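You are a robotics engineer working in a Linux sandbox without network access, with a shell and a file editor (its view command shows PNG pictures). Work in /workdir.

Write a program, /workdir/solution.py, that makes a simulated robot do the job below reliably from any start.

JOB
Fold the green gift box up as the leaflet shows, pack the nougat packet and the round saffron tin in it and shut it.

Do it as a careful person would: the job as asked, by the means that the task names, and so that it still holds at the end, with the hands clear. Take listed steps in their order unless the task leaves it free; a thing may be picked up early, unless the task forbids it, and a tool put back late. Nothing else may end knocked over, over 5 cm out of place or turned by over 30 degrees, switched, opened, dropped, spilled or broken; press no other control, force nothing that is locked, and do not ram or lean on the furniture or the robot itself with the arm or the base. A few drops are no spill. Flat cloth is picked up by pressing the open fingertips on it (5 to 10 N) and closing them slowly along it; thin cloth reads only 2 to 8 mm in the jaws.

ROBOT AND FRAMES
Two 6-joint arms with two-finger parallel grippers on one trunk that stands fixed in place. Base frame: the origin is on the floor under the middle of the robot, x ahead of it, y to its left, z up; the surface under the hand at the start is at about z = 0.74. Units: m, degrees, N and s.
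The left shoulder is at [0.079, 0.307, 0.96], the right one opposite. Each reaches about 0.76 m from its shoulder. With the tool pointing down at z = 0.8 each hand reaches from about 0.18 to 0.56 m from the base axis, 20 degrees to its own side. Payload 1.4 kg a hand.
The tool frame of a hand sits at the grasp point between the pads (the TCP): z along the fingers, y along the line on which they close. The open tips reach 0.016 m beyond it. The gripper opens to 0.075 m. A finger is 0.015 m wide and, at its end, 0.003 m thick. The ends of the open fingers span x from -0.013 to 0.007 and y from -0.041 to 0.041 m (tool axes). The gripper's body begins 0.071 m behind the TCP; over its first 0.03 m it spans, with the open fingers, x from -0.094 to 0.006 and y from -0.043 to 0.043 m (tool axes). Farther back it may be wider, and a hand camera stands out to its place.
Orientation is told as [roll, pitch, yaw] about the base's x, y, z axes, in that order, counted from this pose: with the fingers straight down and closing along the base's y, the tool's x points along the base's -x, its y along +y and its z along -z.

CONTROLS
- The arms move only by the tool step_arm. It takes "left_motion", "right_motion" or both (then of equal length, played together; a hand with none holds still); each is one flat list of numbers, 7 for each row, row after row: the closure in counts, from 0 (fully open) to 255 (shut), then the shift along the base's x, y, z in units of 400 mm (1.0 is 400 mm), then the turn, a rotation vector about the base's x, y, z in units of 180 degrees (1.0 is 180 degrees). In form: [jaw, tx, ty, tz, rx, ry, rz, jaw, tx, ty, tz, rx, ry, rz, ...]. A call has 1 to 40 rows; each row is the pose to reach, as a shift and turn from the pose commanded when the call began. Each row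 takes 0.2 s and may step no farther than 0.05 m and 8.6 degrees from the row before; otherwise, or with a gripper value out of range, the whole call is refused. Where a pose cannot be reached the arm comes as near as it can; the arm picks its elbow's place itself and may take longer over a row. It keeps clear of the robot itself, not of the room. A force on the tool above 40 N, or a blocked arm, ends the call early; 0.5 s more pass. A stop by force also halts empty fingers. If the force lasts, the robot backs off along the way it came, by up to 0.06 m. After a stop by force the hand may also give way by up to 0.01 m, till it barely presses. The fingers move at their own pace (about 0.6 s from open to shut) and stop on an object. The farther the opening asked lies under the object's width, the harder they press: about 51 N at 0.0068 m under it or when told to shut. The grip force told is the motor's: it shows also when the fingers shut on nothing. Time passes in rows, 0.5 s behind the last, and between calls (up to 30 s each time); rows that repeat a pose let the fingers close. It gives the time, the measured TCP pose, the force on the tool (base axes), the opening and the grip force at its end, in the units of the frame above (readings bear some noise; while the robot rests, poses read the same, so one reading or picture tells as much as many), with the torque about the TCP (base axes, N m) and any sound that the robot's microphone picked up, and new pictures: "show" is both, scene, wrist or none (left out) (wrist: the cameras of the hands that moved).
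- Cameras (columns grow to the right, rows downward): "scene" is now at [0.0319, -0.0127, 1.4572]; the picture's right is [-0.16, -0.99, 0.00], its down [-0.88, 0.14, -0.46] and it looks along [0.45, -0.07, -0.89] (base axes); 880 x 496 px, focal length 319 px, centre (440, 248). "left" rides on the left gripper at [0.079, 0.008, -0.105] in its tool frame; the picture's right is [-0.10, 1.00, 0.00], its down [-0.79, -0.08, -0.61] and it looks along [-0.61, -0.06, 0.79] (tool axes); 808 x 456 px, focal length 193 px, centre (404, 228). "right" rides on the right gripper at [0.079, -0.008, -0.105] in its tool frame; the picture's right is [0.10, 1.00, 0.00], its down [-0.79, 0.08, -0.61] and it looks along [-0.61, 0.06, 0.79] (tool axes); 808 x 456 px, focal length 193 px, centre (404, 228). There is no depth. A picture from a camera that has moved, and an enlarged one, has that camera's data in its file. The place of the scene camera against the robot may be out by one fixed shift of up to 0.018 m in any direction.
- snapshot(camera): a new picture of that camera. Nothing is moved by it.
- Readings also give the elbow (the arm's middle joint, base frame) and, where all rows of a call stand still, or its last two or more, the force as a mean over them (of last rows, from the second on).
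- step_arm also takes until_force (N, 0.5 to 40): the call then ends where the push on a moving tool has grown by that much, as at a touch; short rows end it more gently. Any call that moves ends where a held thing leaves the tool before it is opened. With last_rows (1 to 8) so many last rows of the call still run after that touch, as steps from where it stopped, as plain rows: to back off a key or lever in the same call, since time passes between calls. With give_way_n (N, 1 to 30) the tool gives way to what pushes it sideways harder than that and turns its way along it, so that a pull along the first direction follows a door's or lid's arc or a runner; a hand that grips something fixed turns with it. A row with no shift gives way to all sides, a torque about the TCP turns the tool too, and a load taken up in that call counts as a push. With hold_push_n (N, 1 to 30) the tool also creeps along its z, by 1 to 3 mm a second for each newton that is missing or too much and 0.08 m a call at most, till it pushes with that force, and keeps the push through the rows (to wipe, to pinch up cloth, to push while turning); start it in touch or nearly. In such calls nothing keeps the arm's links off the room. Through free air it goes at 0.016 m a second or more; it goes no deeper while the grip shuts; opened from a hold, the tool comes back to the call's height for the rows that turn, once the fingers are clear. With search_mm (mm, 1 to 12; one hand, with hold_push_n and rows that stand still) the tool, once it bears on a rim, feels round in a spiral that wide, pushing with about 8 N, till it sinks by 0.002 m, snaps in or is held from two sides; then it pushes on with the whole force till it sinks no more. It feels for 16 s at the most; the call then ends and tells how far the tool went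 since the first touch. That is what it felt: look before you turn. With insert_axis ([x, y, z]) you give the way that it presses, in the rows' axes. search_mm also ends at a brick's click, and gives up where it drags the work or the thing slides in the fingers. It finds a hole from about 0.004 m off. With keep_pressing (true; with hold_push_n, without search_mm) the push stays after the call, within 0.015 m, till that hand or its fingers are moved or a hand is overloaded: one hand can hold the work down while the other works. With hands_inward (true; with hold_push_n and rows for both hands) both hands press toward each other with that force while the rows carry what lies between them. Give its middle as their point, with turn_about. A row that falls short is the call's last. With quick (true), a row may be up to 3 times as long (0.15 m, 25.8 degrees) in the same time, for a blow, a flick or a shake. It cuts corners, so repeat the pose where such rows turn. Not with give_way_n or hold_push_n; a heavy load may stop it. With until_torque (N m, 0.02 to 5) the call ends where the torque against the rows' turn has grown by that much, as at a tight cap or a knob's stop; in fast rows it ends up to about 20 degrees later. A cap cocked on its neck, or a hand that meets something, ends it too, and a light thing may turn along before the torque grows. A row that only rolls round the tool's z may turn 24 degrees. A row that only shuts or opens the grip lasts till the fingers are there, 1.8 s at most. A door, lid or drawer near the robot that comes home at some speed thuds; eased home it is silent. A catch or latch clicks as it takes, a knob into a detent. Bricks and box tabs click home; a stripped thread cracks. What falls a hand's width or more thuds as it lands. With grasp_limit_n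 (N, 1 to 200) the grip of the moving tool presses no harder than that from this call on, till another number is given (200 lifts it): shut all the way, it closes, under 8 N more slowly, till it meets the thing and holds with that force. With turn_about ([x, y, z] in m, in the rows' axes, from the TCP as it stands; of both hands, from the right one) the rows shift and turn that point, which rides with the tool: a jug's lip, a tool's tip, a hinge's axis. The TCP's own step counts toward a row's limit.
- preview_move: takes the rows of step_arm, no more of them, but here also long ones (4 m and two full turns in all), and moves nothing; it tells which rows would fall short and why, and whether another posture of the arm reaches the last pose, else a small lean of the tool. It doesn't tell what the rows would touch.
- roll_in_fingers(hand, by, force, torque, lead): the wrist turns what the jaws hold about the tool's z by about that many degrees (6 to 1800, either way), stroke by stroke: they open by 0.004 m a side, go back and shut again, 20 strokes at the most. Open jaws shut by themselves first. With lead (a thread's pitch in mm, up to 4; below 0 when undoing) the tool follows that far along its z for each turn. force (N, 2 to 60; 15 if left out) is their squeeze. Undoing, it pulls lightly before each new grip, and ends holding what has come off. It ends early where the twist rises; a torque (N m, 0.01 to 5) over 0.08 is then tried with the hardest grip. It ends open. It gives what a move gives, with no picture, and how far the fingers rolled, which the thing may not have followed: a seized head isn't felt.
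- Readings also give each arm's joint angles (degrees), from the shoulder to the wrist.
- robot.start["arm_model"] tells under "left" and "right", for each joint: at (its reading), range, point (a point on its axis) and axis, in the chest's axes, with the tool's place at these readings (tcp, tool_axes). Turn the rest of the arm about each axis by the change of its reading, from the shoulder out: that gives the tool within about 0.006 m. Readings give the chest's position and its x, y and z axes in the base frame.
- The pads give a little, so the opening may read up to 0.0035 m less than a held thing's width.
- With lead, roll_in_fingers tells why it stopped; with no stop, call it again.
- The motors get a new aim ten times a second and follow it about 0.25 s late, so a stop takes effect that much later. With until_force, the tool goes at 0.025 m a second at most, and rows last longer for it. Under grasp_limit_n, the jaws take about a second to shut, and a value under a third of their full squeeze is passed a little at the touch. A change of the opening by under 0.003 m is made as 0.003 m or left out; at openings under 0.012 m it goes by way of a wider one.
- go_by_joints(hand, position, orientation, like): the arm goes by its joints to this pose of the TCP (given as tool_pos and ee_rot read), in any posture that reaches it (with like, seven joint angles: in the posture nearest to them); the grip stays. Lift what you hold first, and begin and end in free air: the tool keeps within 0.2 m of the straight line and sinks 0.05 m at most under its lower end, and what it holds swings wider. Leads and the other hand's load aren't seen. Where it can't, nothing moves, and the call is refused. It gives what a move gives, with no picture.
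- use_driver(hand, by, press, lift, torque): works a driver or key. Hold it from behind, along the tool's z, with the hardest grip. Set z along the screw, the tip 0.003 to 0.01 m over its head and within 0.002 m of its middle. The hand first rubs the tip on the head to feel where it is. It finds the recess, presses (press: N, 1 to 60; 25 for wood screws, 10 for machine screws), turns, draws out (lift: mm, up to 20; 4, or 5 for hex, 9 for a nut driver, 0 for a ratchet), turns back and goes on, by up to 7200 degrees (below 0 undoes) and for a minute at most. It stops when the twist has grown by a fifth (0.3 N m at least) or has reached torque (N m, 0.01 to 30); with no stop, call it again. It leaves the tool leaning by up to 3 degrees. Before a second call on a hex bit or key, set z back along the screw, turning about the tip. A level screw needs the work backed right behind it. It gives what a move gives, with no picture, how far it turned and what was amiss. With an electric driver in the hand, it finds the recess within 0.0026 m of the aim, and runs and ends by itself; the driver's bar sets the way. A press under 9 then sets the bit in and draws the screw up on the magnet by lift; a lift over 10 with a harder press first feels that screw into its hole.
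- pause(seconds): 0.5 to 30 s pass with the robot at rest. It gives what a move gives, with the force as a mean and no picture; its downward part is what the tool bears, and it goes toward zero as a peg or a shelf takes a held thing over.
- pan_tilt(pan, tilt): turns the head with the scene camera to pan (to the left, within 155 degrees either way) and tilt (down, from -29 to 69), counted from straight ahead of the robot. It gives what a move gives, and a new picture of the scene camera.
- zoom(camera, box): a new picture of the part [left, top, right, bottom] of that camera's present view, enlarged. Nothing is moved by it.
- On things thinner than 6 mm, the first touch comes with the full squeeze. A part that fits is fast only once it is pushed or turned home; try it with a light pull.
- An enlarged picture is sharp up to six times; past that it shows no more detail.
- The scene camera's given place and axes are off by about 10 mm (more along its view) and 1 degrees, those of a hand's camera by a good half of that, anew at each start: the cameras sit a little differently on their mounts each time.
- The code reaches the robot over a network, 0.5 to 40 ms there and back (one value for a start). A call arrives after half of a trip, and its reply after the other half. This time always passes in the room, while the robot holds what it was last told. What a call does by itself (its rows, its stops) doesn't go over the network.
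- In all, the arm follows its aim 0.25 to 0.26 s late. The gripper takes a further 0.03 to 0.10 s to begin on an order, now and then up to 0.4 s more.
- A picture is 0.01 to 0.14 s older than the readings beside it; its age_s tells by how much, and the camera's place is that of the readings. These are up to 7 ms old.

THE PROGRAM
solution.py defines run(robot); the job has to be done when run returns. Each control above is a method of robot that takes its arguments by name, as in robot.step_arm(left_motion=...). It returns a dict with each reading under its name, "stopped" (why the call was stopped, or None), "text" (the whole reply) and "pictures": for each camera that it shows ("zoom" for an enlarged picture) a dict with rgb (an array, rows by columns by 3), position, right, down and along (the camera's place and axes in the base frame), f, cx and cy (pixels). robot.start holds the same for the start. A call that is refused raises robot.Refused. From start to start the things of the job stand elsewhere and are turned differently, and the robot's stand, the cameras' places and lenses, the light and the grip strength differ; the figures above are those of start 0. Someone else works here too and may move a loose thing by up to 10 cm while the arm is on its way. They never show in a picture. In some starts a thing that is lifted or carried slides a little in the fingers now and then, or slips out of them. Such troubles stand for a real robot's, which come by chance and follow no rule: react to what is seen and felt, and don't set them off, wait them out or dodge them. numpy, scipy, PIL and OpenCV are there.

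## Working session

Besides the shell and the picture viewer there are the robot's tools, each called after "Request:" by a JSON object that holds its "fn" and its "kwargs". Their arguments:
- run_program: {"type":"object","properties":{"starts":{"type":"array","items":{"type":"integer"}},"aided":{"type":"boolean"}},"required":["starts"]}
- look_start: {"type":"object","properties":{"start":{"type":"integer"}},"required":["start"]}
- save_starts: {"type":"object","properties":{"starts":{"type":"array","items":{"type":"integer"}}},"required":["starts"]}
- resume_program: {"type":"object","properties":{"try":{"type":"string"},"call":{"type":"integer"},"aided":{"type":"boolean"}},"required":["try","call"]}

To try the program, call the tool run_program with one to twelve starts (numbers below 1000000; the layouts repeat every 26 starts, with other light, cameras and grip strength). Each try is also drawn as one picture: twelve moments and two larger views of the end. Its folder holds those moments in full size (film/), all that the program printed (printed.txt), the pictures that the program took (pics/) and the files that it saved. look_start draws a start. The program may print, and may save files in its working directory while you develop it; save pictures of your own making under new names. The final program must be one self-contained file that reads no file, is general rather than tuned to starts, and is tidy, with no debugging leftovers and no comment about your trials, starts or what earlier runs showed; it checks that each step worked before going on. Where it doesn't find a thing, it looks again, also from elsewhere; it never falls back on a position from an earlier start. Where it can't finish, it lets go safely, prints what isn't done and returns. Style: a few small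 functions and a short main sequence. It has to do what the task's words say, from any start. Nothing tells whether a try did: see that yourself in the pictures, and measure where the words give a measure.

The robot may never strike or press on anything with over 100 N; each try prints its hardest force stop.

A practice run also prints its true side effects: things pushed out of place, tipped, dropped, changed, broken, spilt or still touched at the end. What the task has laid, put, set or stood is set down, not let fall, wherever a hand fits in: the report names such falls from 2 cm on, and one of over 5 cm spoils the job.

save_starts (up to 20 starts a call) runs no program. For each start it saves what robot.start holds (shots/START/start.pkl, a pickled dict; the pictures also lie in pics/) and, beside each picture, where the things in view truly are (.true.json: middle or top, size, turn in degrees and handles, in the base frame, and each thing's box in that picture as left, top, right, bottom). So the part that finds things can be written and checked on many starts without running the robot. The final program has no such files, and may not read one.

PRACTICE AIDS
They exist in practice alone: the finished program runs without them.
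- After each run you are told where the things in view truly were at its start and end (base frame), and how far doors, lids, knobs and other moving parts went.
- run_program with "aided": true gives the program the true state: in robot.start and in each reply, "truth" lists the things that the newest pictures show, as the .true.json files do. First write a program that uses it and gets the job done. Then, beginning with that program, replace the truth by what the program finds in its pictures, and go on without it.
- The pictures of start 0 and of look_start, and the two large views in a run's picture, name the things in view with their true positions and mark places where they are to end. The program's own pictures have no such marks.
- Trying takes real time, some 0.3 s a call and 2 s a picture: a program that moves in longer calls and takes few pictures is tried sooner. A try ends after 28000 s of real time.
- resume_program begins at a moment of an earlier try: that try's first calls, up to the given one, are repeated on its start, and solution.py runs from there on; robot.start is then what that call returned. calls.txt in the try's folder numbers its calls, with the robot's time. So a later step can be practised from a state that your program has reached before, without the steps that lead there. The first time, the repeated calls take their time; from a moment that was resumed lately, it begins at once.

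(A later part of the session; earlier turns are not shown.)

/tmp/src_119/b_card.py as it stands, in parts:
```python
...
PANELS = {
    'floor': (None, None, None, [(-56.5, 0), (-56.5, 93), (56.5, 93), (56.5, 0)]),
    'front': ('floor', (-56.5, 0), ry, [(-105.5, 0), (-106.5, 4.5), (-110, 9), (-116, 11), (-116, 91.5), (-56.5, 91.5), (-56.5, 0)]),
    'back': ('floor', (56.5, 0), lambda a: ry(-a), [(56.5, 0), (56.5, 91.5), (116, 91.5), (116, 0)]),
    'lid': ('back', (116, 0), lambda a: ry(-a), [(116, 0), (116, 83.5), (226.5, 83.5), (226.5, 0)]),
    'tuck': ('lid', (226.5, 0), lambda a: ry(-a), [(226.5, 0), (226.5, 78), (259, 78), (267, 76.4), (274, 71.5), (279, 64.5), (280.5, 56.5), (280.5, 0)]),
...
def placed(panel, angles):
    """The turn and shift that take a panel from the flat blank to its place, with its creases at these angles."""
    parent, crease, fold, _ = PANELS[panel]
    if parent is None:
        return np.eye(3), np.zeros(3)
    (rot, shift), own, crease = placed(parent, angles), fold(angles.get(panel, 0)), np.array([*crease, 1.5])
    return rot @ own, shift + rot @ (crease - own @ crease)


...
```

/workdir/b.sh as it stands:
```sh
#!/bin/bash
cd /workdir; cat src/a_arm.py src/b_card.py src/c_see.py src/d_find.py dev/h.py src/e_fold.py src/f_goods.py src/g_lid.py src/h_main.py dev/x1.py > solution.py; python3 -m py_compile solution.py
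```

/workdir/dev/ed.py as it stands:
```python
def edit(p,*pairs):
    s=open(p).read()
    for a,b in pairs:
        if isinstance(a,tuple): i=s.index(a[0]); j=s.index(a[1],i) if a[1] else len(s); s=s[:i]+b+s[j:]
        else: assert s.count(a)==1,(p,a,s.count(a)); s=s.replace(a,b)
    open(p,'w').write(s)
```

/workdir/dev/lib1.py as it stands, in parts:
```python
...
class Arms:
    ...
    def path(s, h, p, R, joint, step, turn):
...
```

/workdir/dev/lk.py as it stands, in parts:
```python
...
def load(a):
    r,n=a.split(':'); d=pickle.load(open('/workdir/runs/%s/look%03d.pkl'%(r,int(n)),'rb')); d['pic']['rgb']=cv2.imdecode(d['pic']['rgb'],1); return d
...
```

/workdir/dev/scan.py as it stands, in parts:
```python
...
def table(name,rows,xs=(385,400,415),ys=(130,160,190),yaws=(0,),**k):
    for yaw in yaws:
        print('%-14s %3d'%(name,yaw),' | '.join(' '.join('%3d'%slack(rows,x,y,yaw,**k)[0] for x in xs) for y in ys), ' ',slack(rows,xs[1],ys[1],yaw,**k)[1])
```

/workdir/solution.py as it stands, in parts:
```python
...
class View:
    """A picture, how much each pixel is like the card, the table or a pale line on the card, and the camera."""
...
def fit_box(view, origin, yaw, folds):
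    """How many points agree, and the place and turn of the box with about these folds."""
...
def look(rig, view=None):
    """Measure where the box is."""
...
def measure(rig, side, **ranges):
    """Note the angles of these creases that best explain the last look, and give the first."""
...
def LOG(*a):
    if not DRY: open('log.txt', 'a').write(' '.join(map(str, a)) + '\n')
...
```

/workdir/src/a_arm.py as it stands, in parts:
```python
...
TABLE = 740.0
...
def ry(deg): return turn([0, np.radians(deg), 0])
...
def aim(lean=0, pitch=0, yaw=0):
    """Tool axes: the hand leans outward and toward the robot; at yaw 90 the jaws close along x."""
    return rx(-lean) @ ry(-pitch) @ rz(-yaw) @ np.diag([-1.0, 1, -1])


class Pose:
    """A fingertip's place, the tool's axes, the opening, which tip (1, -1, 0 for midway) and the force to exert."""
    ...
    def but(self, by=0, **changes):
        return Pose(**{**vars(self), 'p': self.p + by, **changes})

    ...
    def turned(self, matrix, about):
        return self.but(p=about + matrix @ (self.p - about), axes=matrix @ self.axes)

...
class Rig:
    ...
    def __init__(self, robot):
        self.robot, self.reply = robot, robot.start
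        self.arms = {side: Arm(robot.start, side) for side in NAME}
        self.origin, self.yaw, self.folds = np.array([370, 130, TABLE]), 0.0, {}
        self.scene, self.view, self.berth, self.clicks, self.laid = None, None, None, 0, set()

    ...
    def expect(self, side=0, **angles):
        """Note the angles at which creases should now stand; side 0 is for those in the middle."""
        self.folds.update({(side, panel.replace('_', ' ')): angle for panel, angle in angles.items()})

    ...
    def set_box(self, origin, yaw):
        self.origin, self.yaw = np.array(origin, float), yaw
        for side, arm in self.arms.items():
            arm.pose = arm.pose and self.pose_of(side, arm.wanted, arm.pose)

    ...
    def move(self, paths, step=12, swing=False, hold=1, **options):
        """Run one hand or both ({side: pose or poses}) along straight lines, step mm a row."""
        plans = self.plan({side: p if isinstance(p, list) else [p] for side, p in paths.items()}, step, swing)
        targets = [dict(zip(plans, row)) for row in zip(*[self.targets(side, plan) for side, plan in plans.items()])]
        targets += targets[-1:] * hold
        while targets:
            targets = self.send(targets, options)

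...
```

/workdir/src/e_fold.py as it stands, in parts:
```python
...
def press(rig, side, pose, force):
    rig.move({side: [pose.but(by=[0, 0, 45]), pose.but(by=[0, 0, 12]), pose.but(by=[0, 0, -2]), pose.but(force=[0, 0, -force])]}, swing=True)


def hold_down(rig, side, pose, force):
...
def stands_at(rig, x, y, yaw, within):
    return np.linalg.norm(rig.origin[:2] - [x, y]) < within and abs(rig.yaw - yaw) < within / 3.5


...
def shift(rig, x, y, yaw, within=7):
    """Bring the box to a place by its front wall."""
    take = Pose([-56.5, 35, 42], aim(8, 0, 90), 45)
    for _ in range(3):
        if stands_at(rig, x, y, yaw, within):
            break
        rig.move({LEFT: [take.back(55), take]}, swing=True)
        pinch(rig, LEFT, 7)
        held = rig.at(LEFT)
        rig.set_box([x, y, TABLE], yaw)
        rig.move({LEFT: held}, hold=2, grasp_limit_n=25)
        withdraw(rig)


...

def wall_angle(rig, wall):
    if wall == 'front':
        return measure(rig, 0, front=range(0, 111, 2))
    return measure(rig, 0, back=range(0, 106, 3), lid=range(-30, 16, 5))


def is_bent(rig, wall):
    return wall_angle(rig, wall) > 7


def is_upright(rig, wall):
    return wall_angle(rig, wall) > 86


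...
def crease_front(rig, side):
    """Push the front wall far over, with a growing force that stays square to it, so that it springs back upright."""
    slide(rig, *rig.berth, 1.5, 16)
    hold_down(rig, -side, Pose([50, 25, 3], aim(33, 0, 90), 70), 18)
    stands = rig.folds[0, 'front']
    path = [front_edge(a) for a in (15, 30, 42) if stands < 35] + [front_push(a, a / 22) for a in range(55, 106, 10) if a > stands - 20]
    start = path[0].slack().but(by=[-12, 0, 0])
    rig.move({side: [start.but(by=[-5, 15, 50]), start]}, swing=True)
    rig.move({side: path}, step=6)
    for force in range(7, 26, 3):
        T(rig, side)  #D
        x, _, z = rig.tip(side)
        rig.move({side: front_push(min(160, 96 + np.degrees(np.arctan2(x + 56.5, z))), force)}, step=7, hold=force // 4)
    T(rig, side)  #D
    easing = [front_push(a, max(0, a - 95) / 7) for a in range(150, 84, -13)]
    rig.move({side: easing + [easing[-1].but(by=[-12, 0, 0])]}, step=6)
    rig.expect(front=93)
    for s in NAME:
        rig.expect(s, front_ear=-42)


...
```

Request:
{"fn": "run_program", "kwargs": {"starts": [0,8,15,23], "aided": true}}

```text
start 0: the program ran to its end; ended at 605 s after 248 calls; force stops 0; side effects: none; picture: runs/120_start0/film.png
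truly, at the start (base frame, m): green gift box middle [0.345, 0.05, 0.741], turned -90.0 degrees; nougat packet middle [0.385, -0.315, 0.756], turned -75.0 degrees; green gift box inside top [0.349, 0.05, 0.743], turned -90.0 degrees; round saffron tin middle [0.296, -0.338, 0.756], turned -75.0 degrees; sweets board middle [0.339, -0.327, 0.744], turned -75.0 degrees; green gift box left inner wall middle [0.345, 0.238, 0.741], turned to 0.0 degrees (shut 90.0, open 0.0); green gift box left wall top middle [0.345, 0.206, 0.741], turned to 0.0 degrees (shut 90.0, open 0.0); green gift box right inner wall middle [0.345, -0.138, 0.741], turned to 0.0 degrees (shut 90.0, open 0.0); green gift box left outer wall middle [0.345, 0.173, 0.741], turned to -0.0 degrees (shut 90.0, open 0.0); green gift box right wall top middle [0.345, -0.106, 0.741], turned to 0.0 degrees (shut 90.0, open 0.0); green gift box left front ear middle [0.26, 0.165, 0.741], turned to -0.0 degrees (shut 90.0, open 0.0); green gift box right outer wall middle [0.345, -0.073, 0.741], turned to -0.0 degrees (shut 90.0, open 0.0); green gift box left back ear middle [0.43, 0.165, 0.741], turned to 0.0 degrees (shut 90.0, open 0.0); green gift box right back ear middle [0.43, -0.065, 0.741], turned to 0.0 degrees (shut 90.0, open 0.0); green gift box right front ear middle [0.26, -0.065, 0.741], turned to -0.0 degrees (shut 90.0, open 0.0); green gift box right lid wing middle [0.516, -0.054, 0.741], turned to 0.0 degrees (shut 90.0, open 0.0)
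truly, at the end (base frame, m): green gift box middle [0.38, 0.141, 0.756], turned -90.0 degrees; nougat packet middle [0.385, -0.315, 0.756], turned -75.0 degrees; green gift box inside top [0.384, 0.141, 0.757], turned -90.0 degrees; round saffron tin middle [0.296, -0.338, 0.756], turned -75.0 degrees; green gift box left inner wall middle [0.381, 0.329, 0.757], turned to 0.1 degrees (shut 90.0, open 0.0); green gift box left front ear middle [0.314, 0.251, 0.8], turned to -35.6 degrees (shut 90.0, open 0.0); green gift box left wall top middle [0.381, 0.297, 0.756], turned to -0.1 degrees (shut 90.0, open 0.0); green gift box right inner wall middle [0.379, -0.047, 0.757], turned to 0.0 degrees (shut 90.0, open 0.0); green gift box left outer wall middle [0.381, 0.264, 0.756], turned to 0.2 degrees (shut 90.0, open 0.0); green gift box right wall top middle [0.379, -0.015, 0.756], turned to 1.0 degrees (shut 90.0, open 0.0); green gift box right front ear middle [0.313, 0.031, 0.8], turned to -35.2 degrees (shut 90.0, open 0.0); green gift box right outer wall middle [0.38, 0.018, 0.756], turned to 0.1 degrees (shut 90.0, open 0.0); sweets board middle [0.339, -0.327, 0.744], turned -75.0 degrees; green gift box left back ear middle [0.464, 0.255, 0.745], turned to 8.2 degrees (shut 90.0, open 0.0); green gift box right back ear middle [0.462, 0.025, 0.742], turned to 0.1 degrees (shut 90.0, open 0.0); green gift box front wall middle [0.328, 0.141, 0.8], turned to 80.7 degrees (shut 90.0, open 0.0)
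truly, parts that move: green gift box left inner wall turns from 90 (shut) to 0 (open) degrees: 0 at the start, 0 to 0.1 on the way, 0.1 at the end; green gift box left wall top turns from 90 (shut) to 0 (open) degrees: 0 at the start, -0.1 to 0 on the way, -0.1 at the end; green gift box right inner wall turns from 90 (shut) to 0 (open) degrees: 0 at the start, 0 to 0.1 on the way, 0 at the end; green gift box left outer wall turns from 90 (shut) to 0 (open) degrees: -0 at the start, -0 to 0.5 on the way, 0.2 at the end; green gift box right wall top turns from 90 (shut) to 0 (open) degrees: 0 at the start, -0.1 to 1.5 on the way, 1 at the end; green gift box left front ear turns from 90 (shut) to 0 (open) degrees: -0 at the start, -68.5 to -0 on the way, -35.6 at the end; green gift box right outer wall turns from 90 (shut) to 0 (open) degrees: -0 at the start, -1.9 to 0.1 on the way, 0.1 at the end; green gift box left back ear turns from 90 (shut) to 0 (open) degrees: 0 at the start, 0 to 41.8 on the way, 8.2 at the end
the box has moved
the box has moved
the box has moved
FAILED bendb: it failed 4 times ['f:1341']

start 8: the program ran to its end; ended at 678 s after 284 calls; force stops 0; side effects: none; picture: runs/120_start8/film.png
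truly, at the start (base frame, m): green gift box middle [0.445, 0.2, 0.741], turned -90.0 degrees; nougat packet middle [0.455, -0.159, 0.756], turned -31.0 degrees; green gift box inside top [0.449, 0.2, 0.743], turned -90.0 degrees; round saffron tin middle [0.407, -0.238, 0.756], turned -31.0 degrees; green gift box front wall middle [0.359, 0.2, 0.741], turned to 0.0 degrees (shut 90.0, open 0.0); green gift box left front ear middle [0.36, 0.315, 0.741], turned to -0.0 degrees (shut 90.0, open 0.0); green gift box left outer wall middle [0.445, 0.323, 0.741], turned to -0.0 degrees (shut 90.0, open 0.0); green gift box left wall top middle [0.445, 0.356, 0.741], turned to 0.0 degrees (shut 90.0, open 0.0); green gift box right front ear middle [0.36, 0.085, 0.741], turned to -0.0 degrees (shut 90.0, open 0.0); green gift box back wall middle [0.531, 0.2, 0.741], turned to -0.0 degrees (shut 90.0, open 0.0); green gift box left inner wall middle [0.445, 0.388, 0.741], turned to 0.0 degrees (shut 90.0, open 0.0); green gift box left back ear middle [0.53, 0.315, 0.741], turned to 0.0 degrees (shut 90.0, open 0.0); green gift box right outer wall middle [0.445, 0.077, 0.741], turned to -0.0 degrees (shut 90.0, open 0.0); green gift box right wall top middle [0.445, 0.044, 0.741], turned to 0.0 degrees (shut 90.0, open 0.0); green gift box right back ear middle [0.53, 0.085, 0.741], turned to 0.0 degrees (shut 90.0, open 0.0); green gift box right inner wall middle [0.445, 0.012, 0.741], turned to 0.0 degrees (shut 90.0, open 0.0)
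truly, at the end (base frame, m): green gift box middle [0.384, 0.156, 0.757], turned -93.0 degrees; nougat packet middle [0.455, -0.159, 0.756], turned -31.0 degrees; green gift box inside top [0.388, 0.156, 0.757], turned -93.0 degrees; round saffron tin middle [0.407, -0.238, 0.756], turned -31.0 degrees; green gift box left front ear middle [0.323, 0.269, 0.801], turned to -36.7 degrees (shut 90.0, open 0.0); green gift box left inner wall middle [0.393, 0.344, 0.757], turned to 0.1 degrees (shut 90.0, open 0.0); green gift box left wall top middle [0.391, 0.312, 0.757], turned to -0.1 degrees (shut 90.0, open 0.0); sweets board middle [0.431, -0.2, 0.744], turned -31.0 degrees; green gift box left outer wall middle [0.39, 0.279, 0.757], turned to 0.1 degrees (shut 90.0, open 0.0); green gift box right inner wall middle [0.375, -0.032, 0.758], turned to 0.1 degrees (shut 90.0, open 0.0); green gift box right wall top middle [0.377, 0.0, 0.758], turned to -0.1 degrees (shut 90.0, open 0.0); green gift box right front ear middle [0.312, 0.05, 0.801], turned to -37.4 degrees (shut 90.0, open 0.0); green gift box left back ear middle [0.472, 0.266, 0.745], turned to 8.2 degrees (shut 90.0, open 0.0); green gift box right outer wall middle [0.378, 0.033, 0.757], turned to 0.7 degrees (shut 90.0, open 0.0); green gift box front wall middle [0.333, 0.158, 0.801], turned to 80.8 degrees (shut 90.0, open 0.0); green gift box right back ear middle [0.461, 0.037, 0.742], turned to 0.1 degrees (shut 90.0, open 0.0)
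truly, parts that move: green gift box front wall turns from 90 (shut) to 0 (open) degrees: 0 at the start, 0 to 158.2 on the way, 80.8 at the end; green gift box left front ear turns from 90 (shut) to 0 (open) degrees: -0 at the start, -69.1 to -0 on the way, -36.7 at the end; green gift box left outer wall turns from 90 (shut) to 0 (open) degrees: -0 at the start, -0 to 0.3 on the way, 0.1 at the end; green gift box left wall top turns from 90 (shut) to 0 (open) degrees: 0 at the start, -0.1 to 0 on the way, -0.1 at the end; green gift box right front ear turns from 90 (shut) to 0 (open) degrees: -0 at the start, -69.1 to 42.4 on the way, -37.4 at the end; green gift box back wall turns from 90 (shut) to 0 (open) degrees: -0 at the start, -0 to 46.8 on the way, 15.5 at the end; green gift box left inner wall turns from 90 (shut) to 0 (open) degrees: 0 at the start, 0 to 0.1 on the way, 0.1 at the end; green gift box left back ear turns from 90 (shut) to 0 (open) degrees: 0 at the start, 0 to 41.9 on the way, 8.2 at the end
the box has moved
the box has moved
the box has moved
FAILED bendb: it failed 4 times ['f:1341']

start 15: the program ran to its end; ended at 603 s after 249 calls; force stops 0; side effects: none; picture: runs/120_start15/film.png
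truly, at the start (base frame, m): green gift box middle [0.445, 0.15, 0.741], turned -90.0 degrees; nougat packet middle [0.539, -0.248, 0.756], turned 72.0 degrees; green gift box inside top [0.449, 0.15, 0.743], turned -90.0 degrees; round saffron tin middle [0.627, -0.277, 0.756], turned 72.0 degrees; green gift box left front ear middle [0.36, 0.265, 0.741], turned to -0.0 degrees (shut 90.0, open 0.0); green gift box left inner wall middle [0.445, 0.338, 0.741], turned to 0.0 degrees (shut 90.0, open 0.0); green gift box left wall top middle [0.445, 0.306, 0.741], turned to 0.0 degrees (shut 90.0, open 0.0); green gift box left outer wall middle [0.445, 0.273, 0.741], turned to -0.0 degrees (shut 90.0, open 0.0); green gift box front wall middle [0.359, 0.15, 0.741], turned to 0.0 degrees (shut 90.0, open 0.0); green gift box left back ear middle [0.53, 0.265, 0.741], turned to 0.0 degrees (shut 90.0, open 0.0); sweets board middle [0.584, -0.263, 0.744], turned 72.0 degrees
truly, at the end (base frame, m): green gift box middle [0.371, 0.132, 0.756], turned -93.0 degrees; nougat packet middle [0.539, -0.248, 0.756], turned 72.0 degrees; green gift box inside top [0.376, 0.132, 0.757], turned -93.0 degrees; round saffron tin middle [0.627, -0.277, 0.756], turned 72.0 degrees; green gift box left inner wall middle [0.38, 0.32, 0.756], turned to 0.1 degrees (shut 90.0, open 0.0); green gift box left front ear middle [0.307, 0.245, 0.799], turned to -37.6 degrees (shut 90.0, open 0.0); green gift box right inner wall middle [0.363, -0.056, 0.757], turned to 0.0 degrees (shut 90.0, open 0.0); green gift box left wall top middle [0.379, 0.287, 0.756], turned to -0.1 degrees (shut 90.0, open 0.0); green gift box right wall top middle [0.364, -0.024, 0.756], turned to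 0.9 degrees (shut 90.0, open 0.0); green gift box right front ear middle [0.297, 0.026, 0.799], turned to -37.8 degrees (shut 90.0, open 0.0); green gift box left outer wall middle [0.377, 0.255, 0.756], turned to 0.0 degrees (shut 90.0, open 0.0); green gift box right outer wall middle [0.366, 0.009, 0.756], turned to 0.1 degrees (shut 90.0, open 0.0); green gift box left back ear middle [0.459, 0.242, 0.745], turned to 8.2 degrees (shut 90.0, open 0.0); green gift box right back ear middle [0.449, 0.013, 0.742], turned to 0.0 degrees (shut 90.0, open 0.0); green gift box front wall middle [0.317, 0.134, 0.8], turned to 75.8 degrees (shut 90.0, open 0.0); sweets board middle [0.584, -0.263, 0.744], turned 72.0 degrees
truly, parts that move: green gift box left front ear turns from 90 (shut) to 0 (open) degrees: -0 at the start, -71.8 to -0 on the way, -37.6 at the end; green gift box left inner wall turns from 90 (shut) to 0 (open) degrees: 0 at the start, 0 to 0.1 on the way, 0.1 at the end; green gift box left wall top turns from 90 (shut) to 0 (open) degrees: 0 at the start, -0.1 to 0 on the way, -0.1 at the end; green gift box left outer wall turns from 90 (shut) to 0 (open) degrees: -0 at the start, -0 to 0.2 on the way, 0 at the end; green gift box front wall turns from 90 (shut) to 0 (open) degrees: 0 at the start, 0 to 159.1 on the way, 75.8 at the end; green gift box left back ear turns from 90 (shut) to 0 (open) degrees: 0 at the start, 0 to 42.1 on the way, 8.2 at the end; green gift box right inner wall turns from 90 (shut) to 0 (open) degrees: 0 at the start, 0 to 0.1 on the way, 0 at the end; green gift box right wall top turns from 90 (shut) to 0 (open) degrees: 0 at the start, -0.1 to 1.3 on the way, 0.9 at the end
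the box has moved
the box has moved
the box has moved
FAILED bendb: it failed 4 times ['f:1341']

start 23: the program ran to its end; ended at 595 s after 245 calls; force stops 0; side effects: none; picture: runs/120_start23/film.png
truly, at the start (base frame, m): green gift box middle [0.395, 0.25, 0.741], turned -90.0 degrees; nougat packet middle [0.423, -0.114, 0.756], turned -77.0 degrees; green gift box inside top [0.399, 0.25, 0.743], turned -90.0 degrees; round saffron tin middle [0.332, -0.134, 0.756], turned -77.0 degrees; green gift box front wall middle [0.309, 0.25, 0.741], turned to 0.0 degrees (shut 90.0, open 0.0); green gift box right front ear middle [0.31, 0.135, 0.741], turned to -0.0 degrees (shut 90.0, open 0.0); green gift box left front ear middle [0.31, 0.365, 0.741], turned to -0.0 degrees (shut 90.0, open 0.0); green gift box right outer wall middle [0.395, 0.127, 0.741], turned to -0.0 degrees (shut 90.0, open 0.0); green gift box left outer wall middle [0.395, 0.373, 0.741], turned to -0.0 degrees (shut 90.0, open 0.0); green gift box right wall top middle [0.395, 0.094, 0.741], turned to 0.0 degrees (shut 90.0, open 0.0); green gift box back wall middle [0.481, 0.25, 0.741], turned to -0.0 degrees (shut 90.0, open 0.0); green gift box left wall top middle [0.395, 0.406, 0.741], turned to 0.0 degrees (shut 90.0, open 0.0); green gift box right back ear middle [0.48, 0.135, 0.741], turned to 0.0 degrees (shut 90.0, open 0.0); green gift box right inner wall middle [0.395, 0.062, 0.741], turned to 0.0 degrees (shut 90.0, open 0.0); green gift box left back ear middle [0.48, 0.365, 0.741], turned to 0.0 degrees (shut 90.0, open 0.0); green gift box left inner wall middle [0.395, 0.438, 0.741], turned to 0.0 degrees (shut 90.0, open 0.0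)
truly, at the end (base frame, m): green gift box middle [0.37, 0.188, 0.757], turned -94.0 degrees; nougat packet middle [0.423, -0.114, 0.756], turned -77.0 degrees; green gift box inside top [0.375, 0.187, 0.757], turned -94.0 degrees; round saffron tin middle [0.332, -0.134, 0.756], turned -77.0 degrees; green gift box left front ear middle [0.311, 0.301, 0.802], turned to -39.6 degrees (shut 90.0, open 0.0); green gift box left inner wall middle [0.383, 0.375, 0.757], turned to 0.1 degrees (shut 90.0, open 0.0); green gift box left wall top middle [0.381, 0.343, 0.757], turned to -0.0 degrees (shut 90.0, open 0.0); green gift box left outer wall middle [0.378, 0.31, 0.757], turned to 0.2 degrees (shut 90.0, open 0.0); sweets board middle [0.376, -0.124, 0.744], turned -77.0 degrees; green gift box left back ear middle [0.46, 0.297, 0.745], turned to 8.2 degrees (shut 90.0, open 0.0); green gift box front wall middle [0.32, 0.191, 0.801], turned to 81.7 degrees (shut 90.0, open 0.0); green gift box right inner wall middle [0.358, 0.0, 0.758], turned to 0.1 degrees (shut 90.0, open 0.0); green gift box right wall top middle [0.36, 0.032, 0.757], turned to 0.9 degrees (shut 90.0, open 0.0); green gift box right front ear middle [0.297, 0.083, 0.802], turned to -39.1 degrees (shut 90.0, open 0.0); green gift box left lid wing middle [0.546, 0.28, 0.742], turned to 0.4 degrees (shut 90.0, open 0.0); green gift box right outer wall middle [0.362, 0.065, 0.757], turned to 0.1 degrees (shut 90.0, open 0.0)
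truly, parts that move: green gift box front wall turns from 90 (shut) to 0 (open) degrees: 0 at the start, 0 to 160.1 on the way, 81.7 at the end; green gift box right front ear turns from 90 (shut) to 0 (open) degrees: -0 at the start, -75.2 to 42.7 on the way, -39.1 at the end; green gift box left front ear turns from 90 (shut) to 0 (open) degrees: -0 at the start, -75.2 to -0 on the way, -39.6 at the end; green gift box right outer wall turns from 90 (shut) to 0 (open) degrees: -0 at the start, -1.9 to 0.2 on the way, 0.1 at the end; green gift box left outer wall turns from 90 (shut) to 0 (open) degrees: -0 at the start, -0 to 0.7 on the way, 0.2 at the end; green gift box right wall top turns from 90 (shut) to 0 (open) degrees: 0 at the start, -0.1 to 1.5 on the way, 0.9 at the end; green gift box back wall turns from 90 (shut) to 0 (open) degrees: -0 at the start, -0.1 to 47.7 on the way, 15.6 at the end; green gift box left wall top turns from 90 (shut) to 0 (open) degrees: 0 at the start, -0.1 to 0 on the way, -0 at the end
the box has moved
the box has moved
the box has moved
FAILED bendb: it failed 4 times ['f:1341']
```

```bash
cd /workdir; ls runs | tail -5; cut -c1-200 runs/120_start0/log.txt
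```

```text
119_start23
120_start0
120_start15
120_start23
120_start8
L2 find_blank n326 moved(-36,-63)-0 box(11,-17,0)0 | 
L3 calibrate n326 moved(-1,0)-0 box(11,-16,0)0 | r(0,0,-2) w0
L12 calibrate n327 moved(0,0)0 box(11,-16,0)0 | r(2,1,1) w0
cal left [-0.  -0.9 -0.2  0.8 -1.6  0.2] [ 0.3 -3.4 -4.8] [-0.3  0.   0.1]
cal right [-0.4 -0.3  0.9  0.8  2.7  0.7] [-6.1 -0.3 -0.2] [-0.4 -0.2  0.1]
res [0.1 0.3 0.3 0.1 0.3 0.3] 0.5 6
S14 nou 1.28 (384,-327,762) -76 true-seen (1,12,3) -75.0 0
S16 saf 1.41 (293,-351,762) 0 true-seen (3,13,3) -75.0 0
berth (410,130)
  miss (3,21,0) (13,-26,1)
  miss (-13,-3,0) (-17,0,1)
L24 slide n349 moved(2,-18)0 box(0,6,1)0 | 
  miss (0,8,1) (0,-10,1)
  miss (0,-1,1) (0,-1,0)
  miss (0,-5,1) (1,3,0)
L32 slide n351 moved(1,-3)-0 box(-1,6,1)1 | 
L33 calibrate n350 moved(0,0)-0 box(-1,6,1)1 | 
L62 calibrate n351 moved(0,0)0 box(-1,6,1)1 | 
cal left [ 0.1 -0.1 -0.3 -0.2 -2.   0.1] [ 0.1 -3.2 -7.8] [-0.4  0.2  0.1]
cal right [-0.6 -0.3  1.1  0.7  2.7  0.9] [-5.9  0.1  0.7] [-0.4 -0.1  0. ]
res [0.9 0.9 1.  0.7 0.9 0.8] 2.6 26
L63 prepare n351 moved(0,0)-0 box(-1,8,1)1 | 
== prepare 63 224s
L65 hold_down n312 moved(0,0)0 box(-1,8,0)1 | l(-7,2,2) w58
T69 pry up Rfe=7 box(-1,8,0)1 | l(-8,2,2) w58 r(-3,-3,-8) w70
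T71 pry top Rfe=30 box(-1,8,0)1 | l(-8,2,2) w58 r(-3,6,-12) w70
L73 pry n259 moved(0,0)-0 Rfe=10 box(-1,8,0)1 | l(-8,2,2) w58 r(-3,2,-1) w40
T77 bend_wall  Rfe=41 box(-1,8,0)1 | l(-7,3,2) w58 r(-4,0,-2) w2
T79 bend_wall  FW=47 box(-1,8,0)1 | l(-7,2,2) w58 r(-4,-1,1) w2
L91 withdraw n348 moved(0,0)0 FW=15 Rfe=8 box(-1,8,1)1 | 
  measured 0 {'front': 14} [14.9]
== bendf 91 316s
L93 hold_down n316 moved(1,0)-0 box(-1,9,0)1 | l(-5,-1,2) w70
T96 crease_front  FW=104 box(-1,9,0)1 | l(-5,-1,2) w70 r(3,-6,2) w0
T98 crease_front  box(-1,9,1)1 | l(-5,-1,2) w70 r(3,-5,2) w0
T100 crease_front  FW=118 box(-1,9,1)1 | l(-5,-1,3) w70 r(10,-6,0) w0
T102 crease_front  FW=138 Lfe=-6 Rfe=-5 box(0,9,0)1 | l(-5,-1,2) w70 r(15,0,-6) w0
T104 crease_front  FW=146 Lfe=-25 Rfe=-26 box(0,9,0)1 | l(-5,-1,2) w70 r(5,1,-8) w0
T106 crease_front  FW=154 Lfe=-56 Rfe=-56 box(0,9,0)1 | l(-5,-1,2) w70 r(3,2,-9) w0
T108 crease_front  Lfe=-63 Rfe=-63 box(0,9,0)1 | l(-5,-1,1) w70 r(-2,2,-6) w0
T110 crease_front  FW=158 Lfe=-68 Rfe=-68 box(0,9,0)1 | l(-5,-1,1) w70 r(-1,3,-6) w0
L119 withdraw n340 moved(1,0)0 FW=93 Lfe=-36 Rfe=-36 box(-1,9,1)1 | 
  measured 0 {'front': 94} [92.7]
== front 119 400s
L127 withdraw n343 moved(0,0)1 FW=89 box(0,8,1)0 | 
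L129 hold_down n282 moved(0,0)-0 box(0,8,0)0 | r(-10,3,-1) w58
T133 pry up Lbe=8 box(0,6,0)-1 | l(0,-6,-8) w70 r(-9,4,-1) w58
T135 pry top Lbe=33 box(0,6,0)-1 | l(1,2,-10) w70 r(-9,4,-1) w58
L137 pry n285 moved(1,-2)-1 Lbe=12 box(-1,8,0)1 | l(-1,-1,0) w40 r(-9,4,-1) w58
T141 bend_wall  Lbe=41 box(-1,8,0)1 | l(1,-1,1) w2 r(-9,3,0) w58
T143 bend_wall  BW=46 box(-2,9,0)2 | l(0,3,2) w2 r(-10,4,-1) w58
L155 withdraw n169 moved(10,0)1 Lbe=8 box(-11,9,12)0 tilt 12 | 
  measured 0 {'back': 0, 'lid': -5} [46.3, None]
RETRY bend_wall back
L163 withdraw n202 moved(11,4)2 FW=79[94] box(-13,9,14)0 tilt 13 | 
L171 withdraw n184 moved(14,2)1 FW=76[94] box(-14,8,15)1 tilt 14 | 
L179 withdraw n175 moved(11,3)1 FW=76[94] box(-14,8,15)-0 tilt 15 | 
L181 hold_down n300 moved(-15,0)-0 BW=15[0] FW=81[94] Rfe=-36[-42] box(-1,8,0)0 | r(-8,3,-2) w58
TROUBLE the box has moved ['bend_wall:828']
L186 withdraw n174 moved(15,0)0 FW=81[94] Rfe=-36[-42] box(-14,8,15)-0 tilt 15 | 
  measured 0 {'back': 3, 'lid': -10} [14.7, None]
RETRY bend_wall back
L194 withdraw n173 moved(11,1)1 FW=75[94] Rfe=-36[-42] box(-14,8,15)0 tilt 15 | 
L202 withdraw n167 moved(10,0)1 FW=75[94] Rfe=-36[-42] box(-14,8,15)0 tilt 15 | 
L210 withdraw n171 moved(12,2)1 FW=75[94] Rfe=-36[-42] box(-14,9,15)1 tilt 15 | 
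L212 hold_down n300 moved(-15,1)-1 BW=14[3] FW=81[94] LID=-1[-10] Lfe=-36[-42] Rfe=-35[-42] box(-1,8,0)0 | r(-8,2,-1) w58
TROUBLE the box has moved ['bend_wall:828']
L217 withdraw n166 moved(14,-1)0 FW=81[94] Lfe=-36[-42] Rfe=-35[-42] box(-13,9,14)-0 tilt 14 | 
  measured 0 {'back': 0, 'lid': -5} [14.2, -0.6]
RETRY bend_wall back
L225 withdraw n204 moved(12,3)1 FW=76[94] Lfe=-36[-42] Rfe=-35[-42] box(-13,7,14)0 tilt 14 | 
L233 withdraw n187 moved(12,-1)1 FW=76[94] Lfe=-36[-42] Rfe=-35[-42] box(-13,8,15)0 tilt 14 | 
L241 withdraw n181 moved(12,3)1 FW=75[94] Lfe=-36[-42] Rfe=-35[-42] box(-14,8,15)1 tilt 14 | 
L243 hold_down n295 moved(-15,0)-0 BW=15[0] FW=81[94] Lfe=-36[-42] Rfe=-35[-42] box(-1,8,0)1 | r(-9,4,-2) w58
TROUBLE the box has moved ['bend_wall:828']
L248 withdraw n166 moved(15,-1)0 FW=81[94] Lfe=-36[-42] Rfe=-35[-42] box(-14,9,15)1 tilt 15 | 
  measured 0 {'back': 3, 'lid': -10} [14.8, -0.6]
RETRY bend_wall back
FAILED bendb: it failed 4 times ['f:1341']
```

```bash
cd /workdir; for s in 8 15 23; do echo "--- $s"; grep -E "^(berth|res|==|  measured|TROUBLE|RETRY|L1[0-9]+ withdraw|L[0-9]+ slide)" runs/120_start$s/log.txt | head -24 | cut -c1-150; done
```

```text
--- 8
res [0.4 0.4 0.7 0.4 0.5 0.8] 1.4 6
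berth (410,156)
L26 slide n345 moved(1,9)-0 box(7,-8,1)-0 | 
L33 slide n348 moved(0,2)0 box(7,-7,1)-1 | 
res [1.1 1.  1.2 0.6 0.7 1.1] 3.6 26
== prepare 64 222s
  measured 0 {'front': 14} [15.1]
== bendf 92 319s
L120 withdraw n308 moved(14,-1)7 FW=82[93] Lfe=-1[-42] Rfe=-2[-42] box(9,-4,1)-1 | 
  measured 0 {'front': 82} [81.9]
RETRY crease_wall front
L127 slide n317 moved(4,0)2 Lfe=-1[-42] Rfe=-2[-42] box(9,-5,1)-1 | 
L155 withdraw n345 moved(0,0)0 FW=94 Lfe=-37 Rfe=-37 box(9,-4,0)-1 | 
  measured 0 {'front': 94} [93.8]
== front 155 508s
L163 withdraw n341 moved(-1,0)0 FW=90 box(9,-4,1)-1 | l(-4,1,-2) w31
L191 withdraw n166 moved(10,0)1 Lbe=8 box(-1,-3,13)-1 tilt 12 | l(-2,1,0) w0
  measured 0 {'back': 0, 'lid': -5} [46.8, None]
RETRY bend_wall back
L199 withdraw n205 moved(9,1)0 FW=79[94] box(-2,-4,14)-1 tilt 13 | l(-2,1,-2) w30
TROUBLE the box has moved ['bend_wall:828']
  measured 0 {'back': 3, 'lid': -10} [14.1, None]
RETRY bend_wall back
TROUBLE the box has moved ['bend_wall:828']
--- 15
res [0.2 0.4 0.4 0.4 0.5 0.5] 0.9 6
berth (410,130)
L24 slide n349 moved(8,5)-0 box(-8,3,1)-0 | 
L33 slide n350 moved(1,2)-0 box(-8,3,1)1 | 
res [1.  0.8 1.  0.7 0.9 0.8] 3.0 26
== prepare 64 224s
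  measured 0 {'front': 14} [14.8]
== bendf 92 318s
L120 withdraw n349 moved(3,-1)1 FW=93 Lfe=-38 Rfe=-38 box(-10,2,1)-0 | 
  measured 0 {'front': 94} [93.1]
== front 120 400s
L128 withdraw n346 moved(-1,1)0 FW=89 box(-9,2,1)-0 | 
L156 withdraw n169 moved(10,-1)1 Lbe=8 box(-19,3,13)-1 tilt 12 | 
  measured 0 {'back': 0, 'lid': -5} [47.3, None]
RETRY bend_wall back
L164 withdraw n210 moved(11,2)0 FW=79[94] box(-20,1,14)-1 tilt 13 | 
L172 withdraw n210 moved(9,1)-0 FW=76[94] box(-21,2,15)-1 tilt 14 | 
L180 withdraw n173 moved(10,-1)0 FW=75[94] box(-22,2,15)-1 tilt 15 | 
TROUBLE the box has moved ['bend_wall:828']
L187 withdraw n172 moved(15,0)0 FW=75[94] box(-22,3,15)-1 tilt 15 | 
  measured 0 {'back': 3, 'lid': -10} [15.0, None]
RETRY bend_wall back
L195 withdraw n168 moved(11,0)0 FW=75[94] box(-22,3,15)-1 tilt 15 | 
TROUBLE the box has moved ['bend_wall:828']
--- 23
res [0.1 0.3 0.4 0.3 0.5 1.1] 2.1 6
berth (410,196)
L24 slide n347 moved(-3,9)1 box(-2,-10,1)-1 | l(-2,-1,-1) w40
L31 slide n343 moved(1,1)-0 box(-2,-10,1)-1 | l(-1,-2,-1) w40
res [1.1 1.1 1.2 1.  1.  1.2] 3.5 24
== prepare 60 215s
  measured 0 {'front': 12} [14.5]
== bendf 88 309s
L116 withdraw n336 moved(7,-1)2 FW=94 Lfe=-40 Rfe=-40 box(1,-9,0)-2 | l(-2,1,-1) w70
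  measured 0 {'front': 94} [93.8]
== front 116 394s
L124 withdraw n326 moved(1,1)0 FW=89 box(1,-8,1)-1 | l(-2,1,-3) w31
L152 withdraw n152 moved(10,0)1 BW=12 Lbe=8 box(-8,-8,13)-2 tilt 12 | l(1,0,-1) w0
  measured 0 {'back': 0, 'lid': -5} [12.3, None]
RETRY bend_wall back
L160 withdraw n199 moved(13,3)1 FW=79[94] box(-10,-10,14)-2 tilt 14 | l(-2,0,-1) w30
L168 withdraw n198 moved(11,2)0 FW=76[94] box(-10,-10,14)-1 tilt 14 | l(-4,-2,-1) w30
L176 withdraw n197 moved(10,0)-0 FW=76[94] box(-11,-9,14)-2 tilt 14 | l(-2,0,-1) w30
TROUBLE the box has moved ['bend_wall:828']
L183 withdraw n195 moved(14,0)0 FW=82[94] box(-11,-9,15)-2 tilt 14 | l(-1,0,0) w30
  measured 0 {'back': 0, 'lid': -5} [14.4, None]
RETRY bend_wall back
L191 withdraw n206 moved(12,3)0 FW=75[94] box(-12,-10,15)-1 tilt 15 | l(-2,-2,0) w30
L199 withdraw n193 moved(12,0)-0 FW=76[94] box(-11,-10,15)-2 tilt 15 | l(-3,-1,-1) w30
```

```bash
cd /workdir; sed -n '/== bendf/,/== front/p' runs/120_start8/log.txt | cut -c1-150; sed -n '/== bendf/,/== front/p' runs/120_start23/log.txt | cut -c1-150
```

```text
== bendf 92 319s
L94 hold_down n312 moved(0,0)-0 box(9,-4,0)-1 | l(-5,0,0) w70
T97 crease_front  FW=92 box(21,-6,0)4 | l(-1,1,1) w70 r(7,-5,3) w0
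T99 crease_front  FW=99 box(21,-6,0)4 | l(-1,1,1) w70 r(7,-1,-3) w0
T101 crease_front  FW=106 box(21,-6,1)4 | l(-1,1,1) w70 r(4,1,-10) w0
T103 crease_front  FW=115 box(21,-6,1)4 | l(0,0,1) w70 r(0,2,-10) w0
T105 crease_front  FW=135 Rfe=-1 box(22,-6,0)5 | l(-1,1,0) w70 r(4,4,-14) w0
T107 crease_front  Lfe=-4 Rfe=-3 box(23,-5,0)6 | l(0,1,0) w70 r(-5,5,-8) w0
T109 crease_front  FW=138 Rfe=-6 box(23,-5,0)6 | l(-1,1,0) w70 r(-6,4,-6) w0
T111 crease_front  Lfe=-11 Rfe=-13 box(23,-5,0)6 | l(0,1,0) w70 r(-6,5,-7) w0
L120 withdraw n308 moved(14,-1)7 FW=82[93] Lfe=-1[-42] Rfe=-2[-42] box(9,-4,1)-1 | 
  measured 0 {'front': 82} [81.9]
RETRY crease_wall front
  miss (3,-1,1) (-7,0,0)
  miss (-3,-1,1) (2,1,-1)
L127 slide n317 moved(4,0)2 Lfe=-1[-42] Rfe=-2[-42] box(9,-5,1)-1 | 
L129 hold_down n289 moved(0,0)-0 Lfe=-1[-42] Rfe=-2[-42] box(10,-5,0)-1 | l(-4,-1,0) w70
T132 crease_front  FW=122 box(10,-5,0)-1 | l(-4,-2,0) w70 r(15,-1,3) w0
T134 crease_front  FW=136 box(10,-5,0)-1 | l(-4,-2,0) w70 r(13,0,-2) w0
T136 crease_front  FW=140 Lfe=-11 Rfe=-12 box(10,-5,0)-1 | l(-4,-2,0) w70 r(6,1,-3) w0
T138 crease_front  FW=144 Lfe=-21 Rfe=-22 box(10,-5,0)-1 | l(-5,-2,0) w70 r(3,1,-5) w0
T140 crease_front  FW=150 Lfe=-38 Rfe=-39 box(10,-5,0)-1 | l(-4,-2,0) w70 r(2,1,-6) w0
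T142 crease_front  FW=156 Lfe=-60 Rfe=-60 box(10,-5,0)-1 | l(-4,-2,0) w70 r(2,2,-7) w0
T144 crease_front  Lfe=-68 Rfe=-68 box(10,-5,0)-0 | l(-5,-2,0) w70 r(-1,2,-5) w0
T146 crease_front  FW=158 box(10,-5,0)-0 | l(-4,-2,0) w70 r(-2,2,-4) w0
L155 withdraw n345 moved(0,0)0 FW=94 Lfe=-37 Rfe=-37 box(9,-4,0)-1 | 
  measured 0 {'front': 94} [93.8]
== front 155 508s
== bendf 88 309s
L90 hold_down n308 moved(0,0)0 box(1,-9,0)-1 | l(-3,0,0) w70
T93 crease_front  FW=105 box(1,-9,1)-1 | l(-3,0,0) w70 r(6,-9,9) w0
T95 crease_front  FW=117 box(1,-9,1)-1 | l(-3,0,1) w70 r(13,-9,8) w0
T97 crease_front  FW=136 Rfe=-2 box(1,-10,0)-1 | l(-3,0,1) w70 r(19,-7,-1) w0
T99 crease_front  FW=143 Lfe=-16 Rfe=-18 box(1,-10,0)-1 | l(-3,0,0) w70 r(8,-7,-3) w0
T101 crease_front  FW=147 Lfe=-29 Rfe=-29 box(1,-10,0)-1 | l(-3,0,0) w70 r(6,-6,-3) w0
T103 crease_front  Lfe=-38 Rfe=-38 box(1,-10,0)-1 | l(-3,0,0) w70 r(4,-6,-2) w0
T105 crease_front  FW=160 Lfe=-73 Rfe=-73 box(7,-10,0)1 | l(-2,1,0) w70 r(13,-3,-8) w0
T107 crease_front  box(7,-10,0)1 | l(-2,1,0) w70 r(9,-3,-5) w0
L116 withdraw n336 moved(7,-1)2 FW=94 Lfe=-40 Rfe=-40 box(1,-9,0)-2 | l(-2,1,-1) w70
  measured 0 {'front': 94} [93.8]
== front 116 394s
```

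```bash
cd /workdir; python3 - <<'E'
import sys; sys.path.insert(0,'dev'); from ed import edit
edit('src/b_card.py',("'floor': (None, None, None, [","'floor': (None, (56.5, 0), ry, ["),
("""    parent, crease, fold, _ = PANELS[panel]
    if parent is None:
        return np.eye(3), np.zeros(3)
""","""    if panel is None:
        return np.eye(3), np.zeros(3)
    parent, crease, fold, _ = PANELS[panel]
"""))
edit('src/e_fold.py',
("""pose.but(force=[0, 0, -force])]}, swing=True)
""","""pose.but(force=[0, 0, -force])]}, swing=True)
    rig.expect(floor=0)
"""),
("""    take = Pose([-56.5, 35, 42], aim(8, 0, 90), 45)
    for _ in range(3):
        if stands_at(rig, x, y, yaw, within):
            break
""","""    take = Pose([-56.5, 35, 42], aim(8, 0, 90), 45).turned(ry(rig.folds[0, 'floor']), about=[56.5, 0, 0])
    for _ in range(3):
        if stands_at(rig, x, y, yaw, within):
            break
"""),
(("def wall_angle","def is_bent"),'''def wall_angle(rig, wall):
    if wall == 'front':
        return measure(rig, 0, front=range(0, 111, 2))
    if measure(rig, 0, back=range(0, 106, 3), lid=range(-30, 16, 5)) < 25:
        # The lid's weight tips the box till a back wall that is bent so little lies on the table.
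        guesses = [{**rig.folds, (0, 'floor'): a, (0, 'back'): a, (0, 'lid'): 0} for a in range(0, 22, 3)]
        (_, origin, yaw), rig.folds = max(((fit_box(rig.view, rig.origin, rig.yaw, g), g) for g in guesses), key=lambda fit: fit[0][0])
        rig.set_box(origin, yaw)
        LOG('  tipped', _, rig.folds[0, 'floor'])  #D
    return rig.folds[0, 'back']


'''),
("""    rig.move({side: path}, step=6)
    for force in range(7, 26, 3):
""","""    rig.move({side: path}, step=6)
    rig.expect(front=max(100, stands))
    look(rig)
    for force in range(7, 26, 3):
"""))
edit('src/a_arm.py',("np.array([370, 130, TABLE]), 0.0, {}","np.array([370, 130, TABLE]), 0.0, {(0, 'floor'): 0}"))
E
cat dev/lk.py; cat > dev/v6.py <<'E'
import sys; sys.path.insert(0,'/workdir'); sys.path.insert(0,'/workdir/dev')
import solution as S, numpy as np, pickle, cv2
for a in sys.argv[1:]:
    run,n=a.split(':'); d=pickle.load(open('/workdir/runs/%s/look%s.pkl'%(run,n),'rb'))
    p=dict(d['pic']); p['rgb']=cv2.imdecode(p['rgb'],1); v=S.View(p,d['cam']); o,y,f=d['after']
    t=[t for t in d['truth'] if t['name']=='green gift box'][0]
    print(a,'before',d['before'][0][:2].round(),[(g,r[0],r[1][:2].round().tolist()) for g in range(0,22,3) for r in [S.fit_box(v,o,y,{**f,(0,'floor'):g,(0,'back'):g,(0,'lid'):0})]])
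E
./b.sh; python3 dev/v6.py 120_start0:155 120_start8:191 120_start15:156 120_start23:152 120_start0:127 120_start23:124
```

```text
import sys,pickle,cv2,numpy as np
# lk.py out cols run:look ... : montage of saved looks, cropped round the box
sys.path.insert(0,'/workdir'); import solution as S
def load(a):
    r,n=a.split(':'); d=pickle.load(open('/workdir/runs/%s/look%03d.pkl'%(r,int(n)),'rb')); d['pic']['rgb']=cv2.imdecode(d['pic']['rgb'],1); return d
if __name__=='__main__':
    ims=[]
    for a in sys.argv[3:]:
        d=load(a); v=S.View(d['pic'],d['cam']); c=v.project(d['after'][0]+[45,0,0]).astype(int)
        im=np.pad(d['pic']['rgb'],((300,300),(300,300),(0,0)))[c[1]+300-190:c[1]+300+150,c[0]+300-240:c[0]+300+240,::-1].copy()
        cv2.putText(im,a,(2,12),0,0.45,(0,0,255),1); ims.append(im)
    n=int(sys.argv[2]); ims+= [ims[0]*0]*(-len(ims)%n)
    cv2.imwrite(sys.argv[1],np.vstack([np.hstack(ims[i:i+n]) for i in range(0,len(ims),n)]))
120_start0:155 before [383. 128.] [(0, 202, [393.0, 129.0]), (3, 236, [390.0, 129.0]), (6, 247, [387.0, 129.0]), (9, 282, [384.0, 129.0]), (12, 334, [381.0, 128.0]), (15, 287, [378.0, 128.0]), (18, 214, [374.0, 128.0]), (21, 168, [369.0, 128.0])]
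120_start8:191 before [376. 156.] [(0, 202, [386.0, 157.0]), (3, 228, [383.0, 157.0]), (6, 256, [381.0, 157.0]), (9, 278, [377.0, 157.0]), (12, 335, [374.0, 156.0]), (15, 284, [371.0, 156.0]), (18, 219, [367.0, 155.0]), (21, 174, [362.0, 155.0])]
120_start15:156 before [381. 131.] [(0, 210, [392.0, 131.0]), (3, 223, [389.0, 131.0]), (6, 257, [387.0, 131.0]), (9, 276, [383.0, 131.0]), (12, 335, [381.0, 131.0]), (15, 296, [377.0, 131.0]), (18, 222, [373.0, 130.0]), (21, 163, [369.0, 130.0])]
120_start23:152 before [370. 197.] [(0, 200, [381.0, 199.0]), (3, 221, [378.0, 198.0]), (6, 241, [375.0, 199.0]), (9, 262, [372.0, 198.0]), (12, 322, [369.0, 197.0]), (15, 281, [366.0, 197.0]), (18, 223, [362.0, 196.0]), (21, 167, [358.0, 196.0])]
120_start0:127 before [382. 130.] [(0, 343, [382.0, 130.0]), (3, 315, [380.0, 130.0]), (6, 258, [378.0, 130.0]), (9, 221, [374.0, 130.0]), (12, 161, [371.0, 130.0]), (15, 159, [367.0, 130.0]), (18, 209, [382.0, 130.0]), (21, 212, [381.0, 130.0])]
120_start23:124 before [369. 196.] [(0, 337, [370.0, 197.0]), (3, 325, [369.0, 196.0]), (6, 255, [366.0, 196.0]), (9, 205, [363.0, 196.0]), (12, 162, [359.0, 197.0]), (15, 140, [356.0, 197.0]), (18, 219, [369.0, 197.0]), (21, 224, [369.0, 197.0])]
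```

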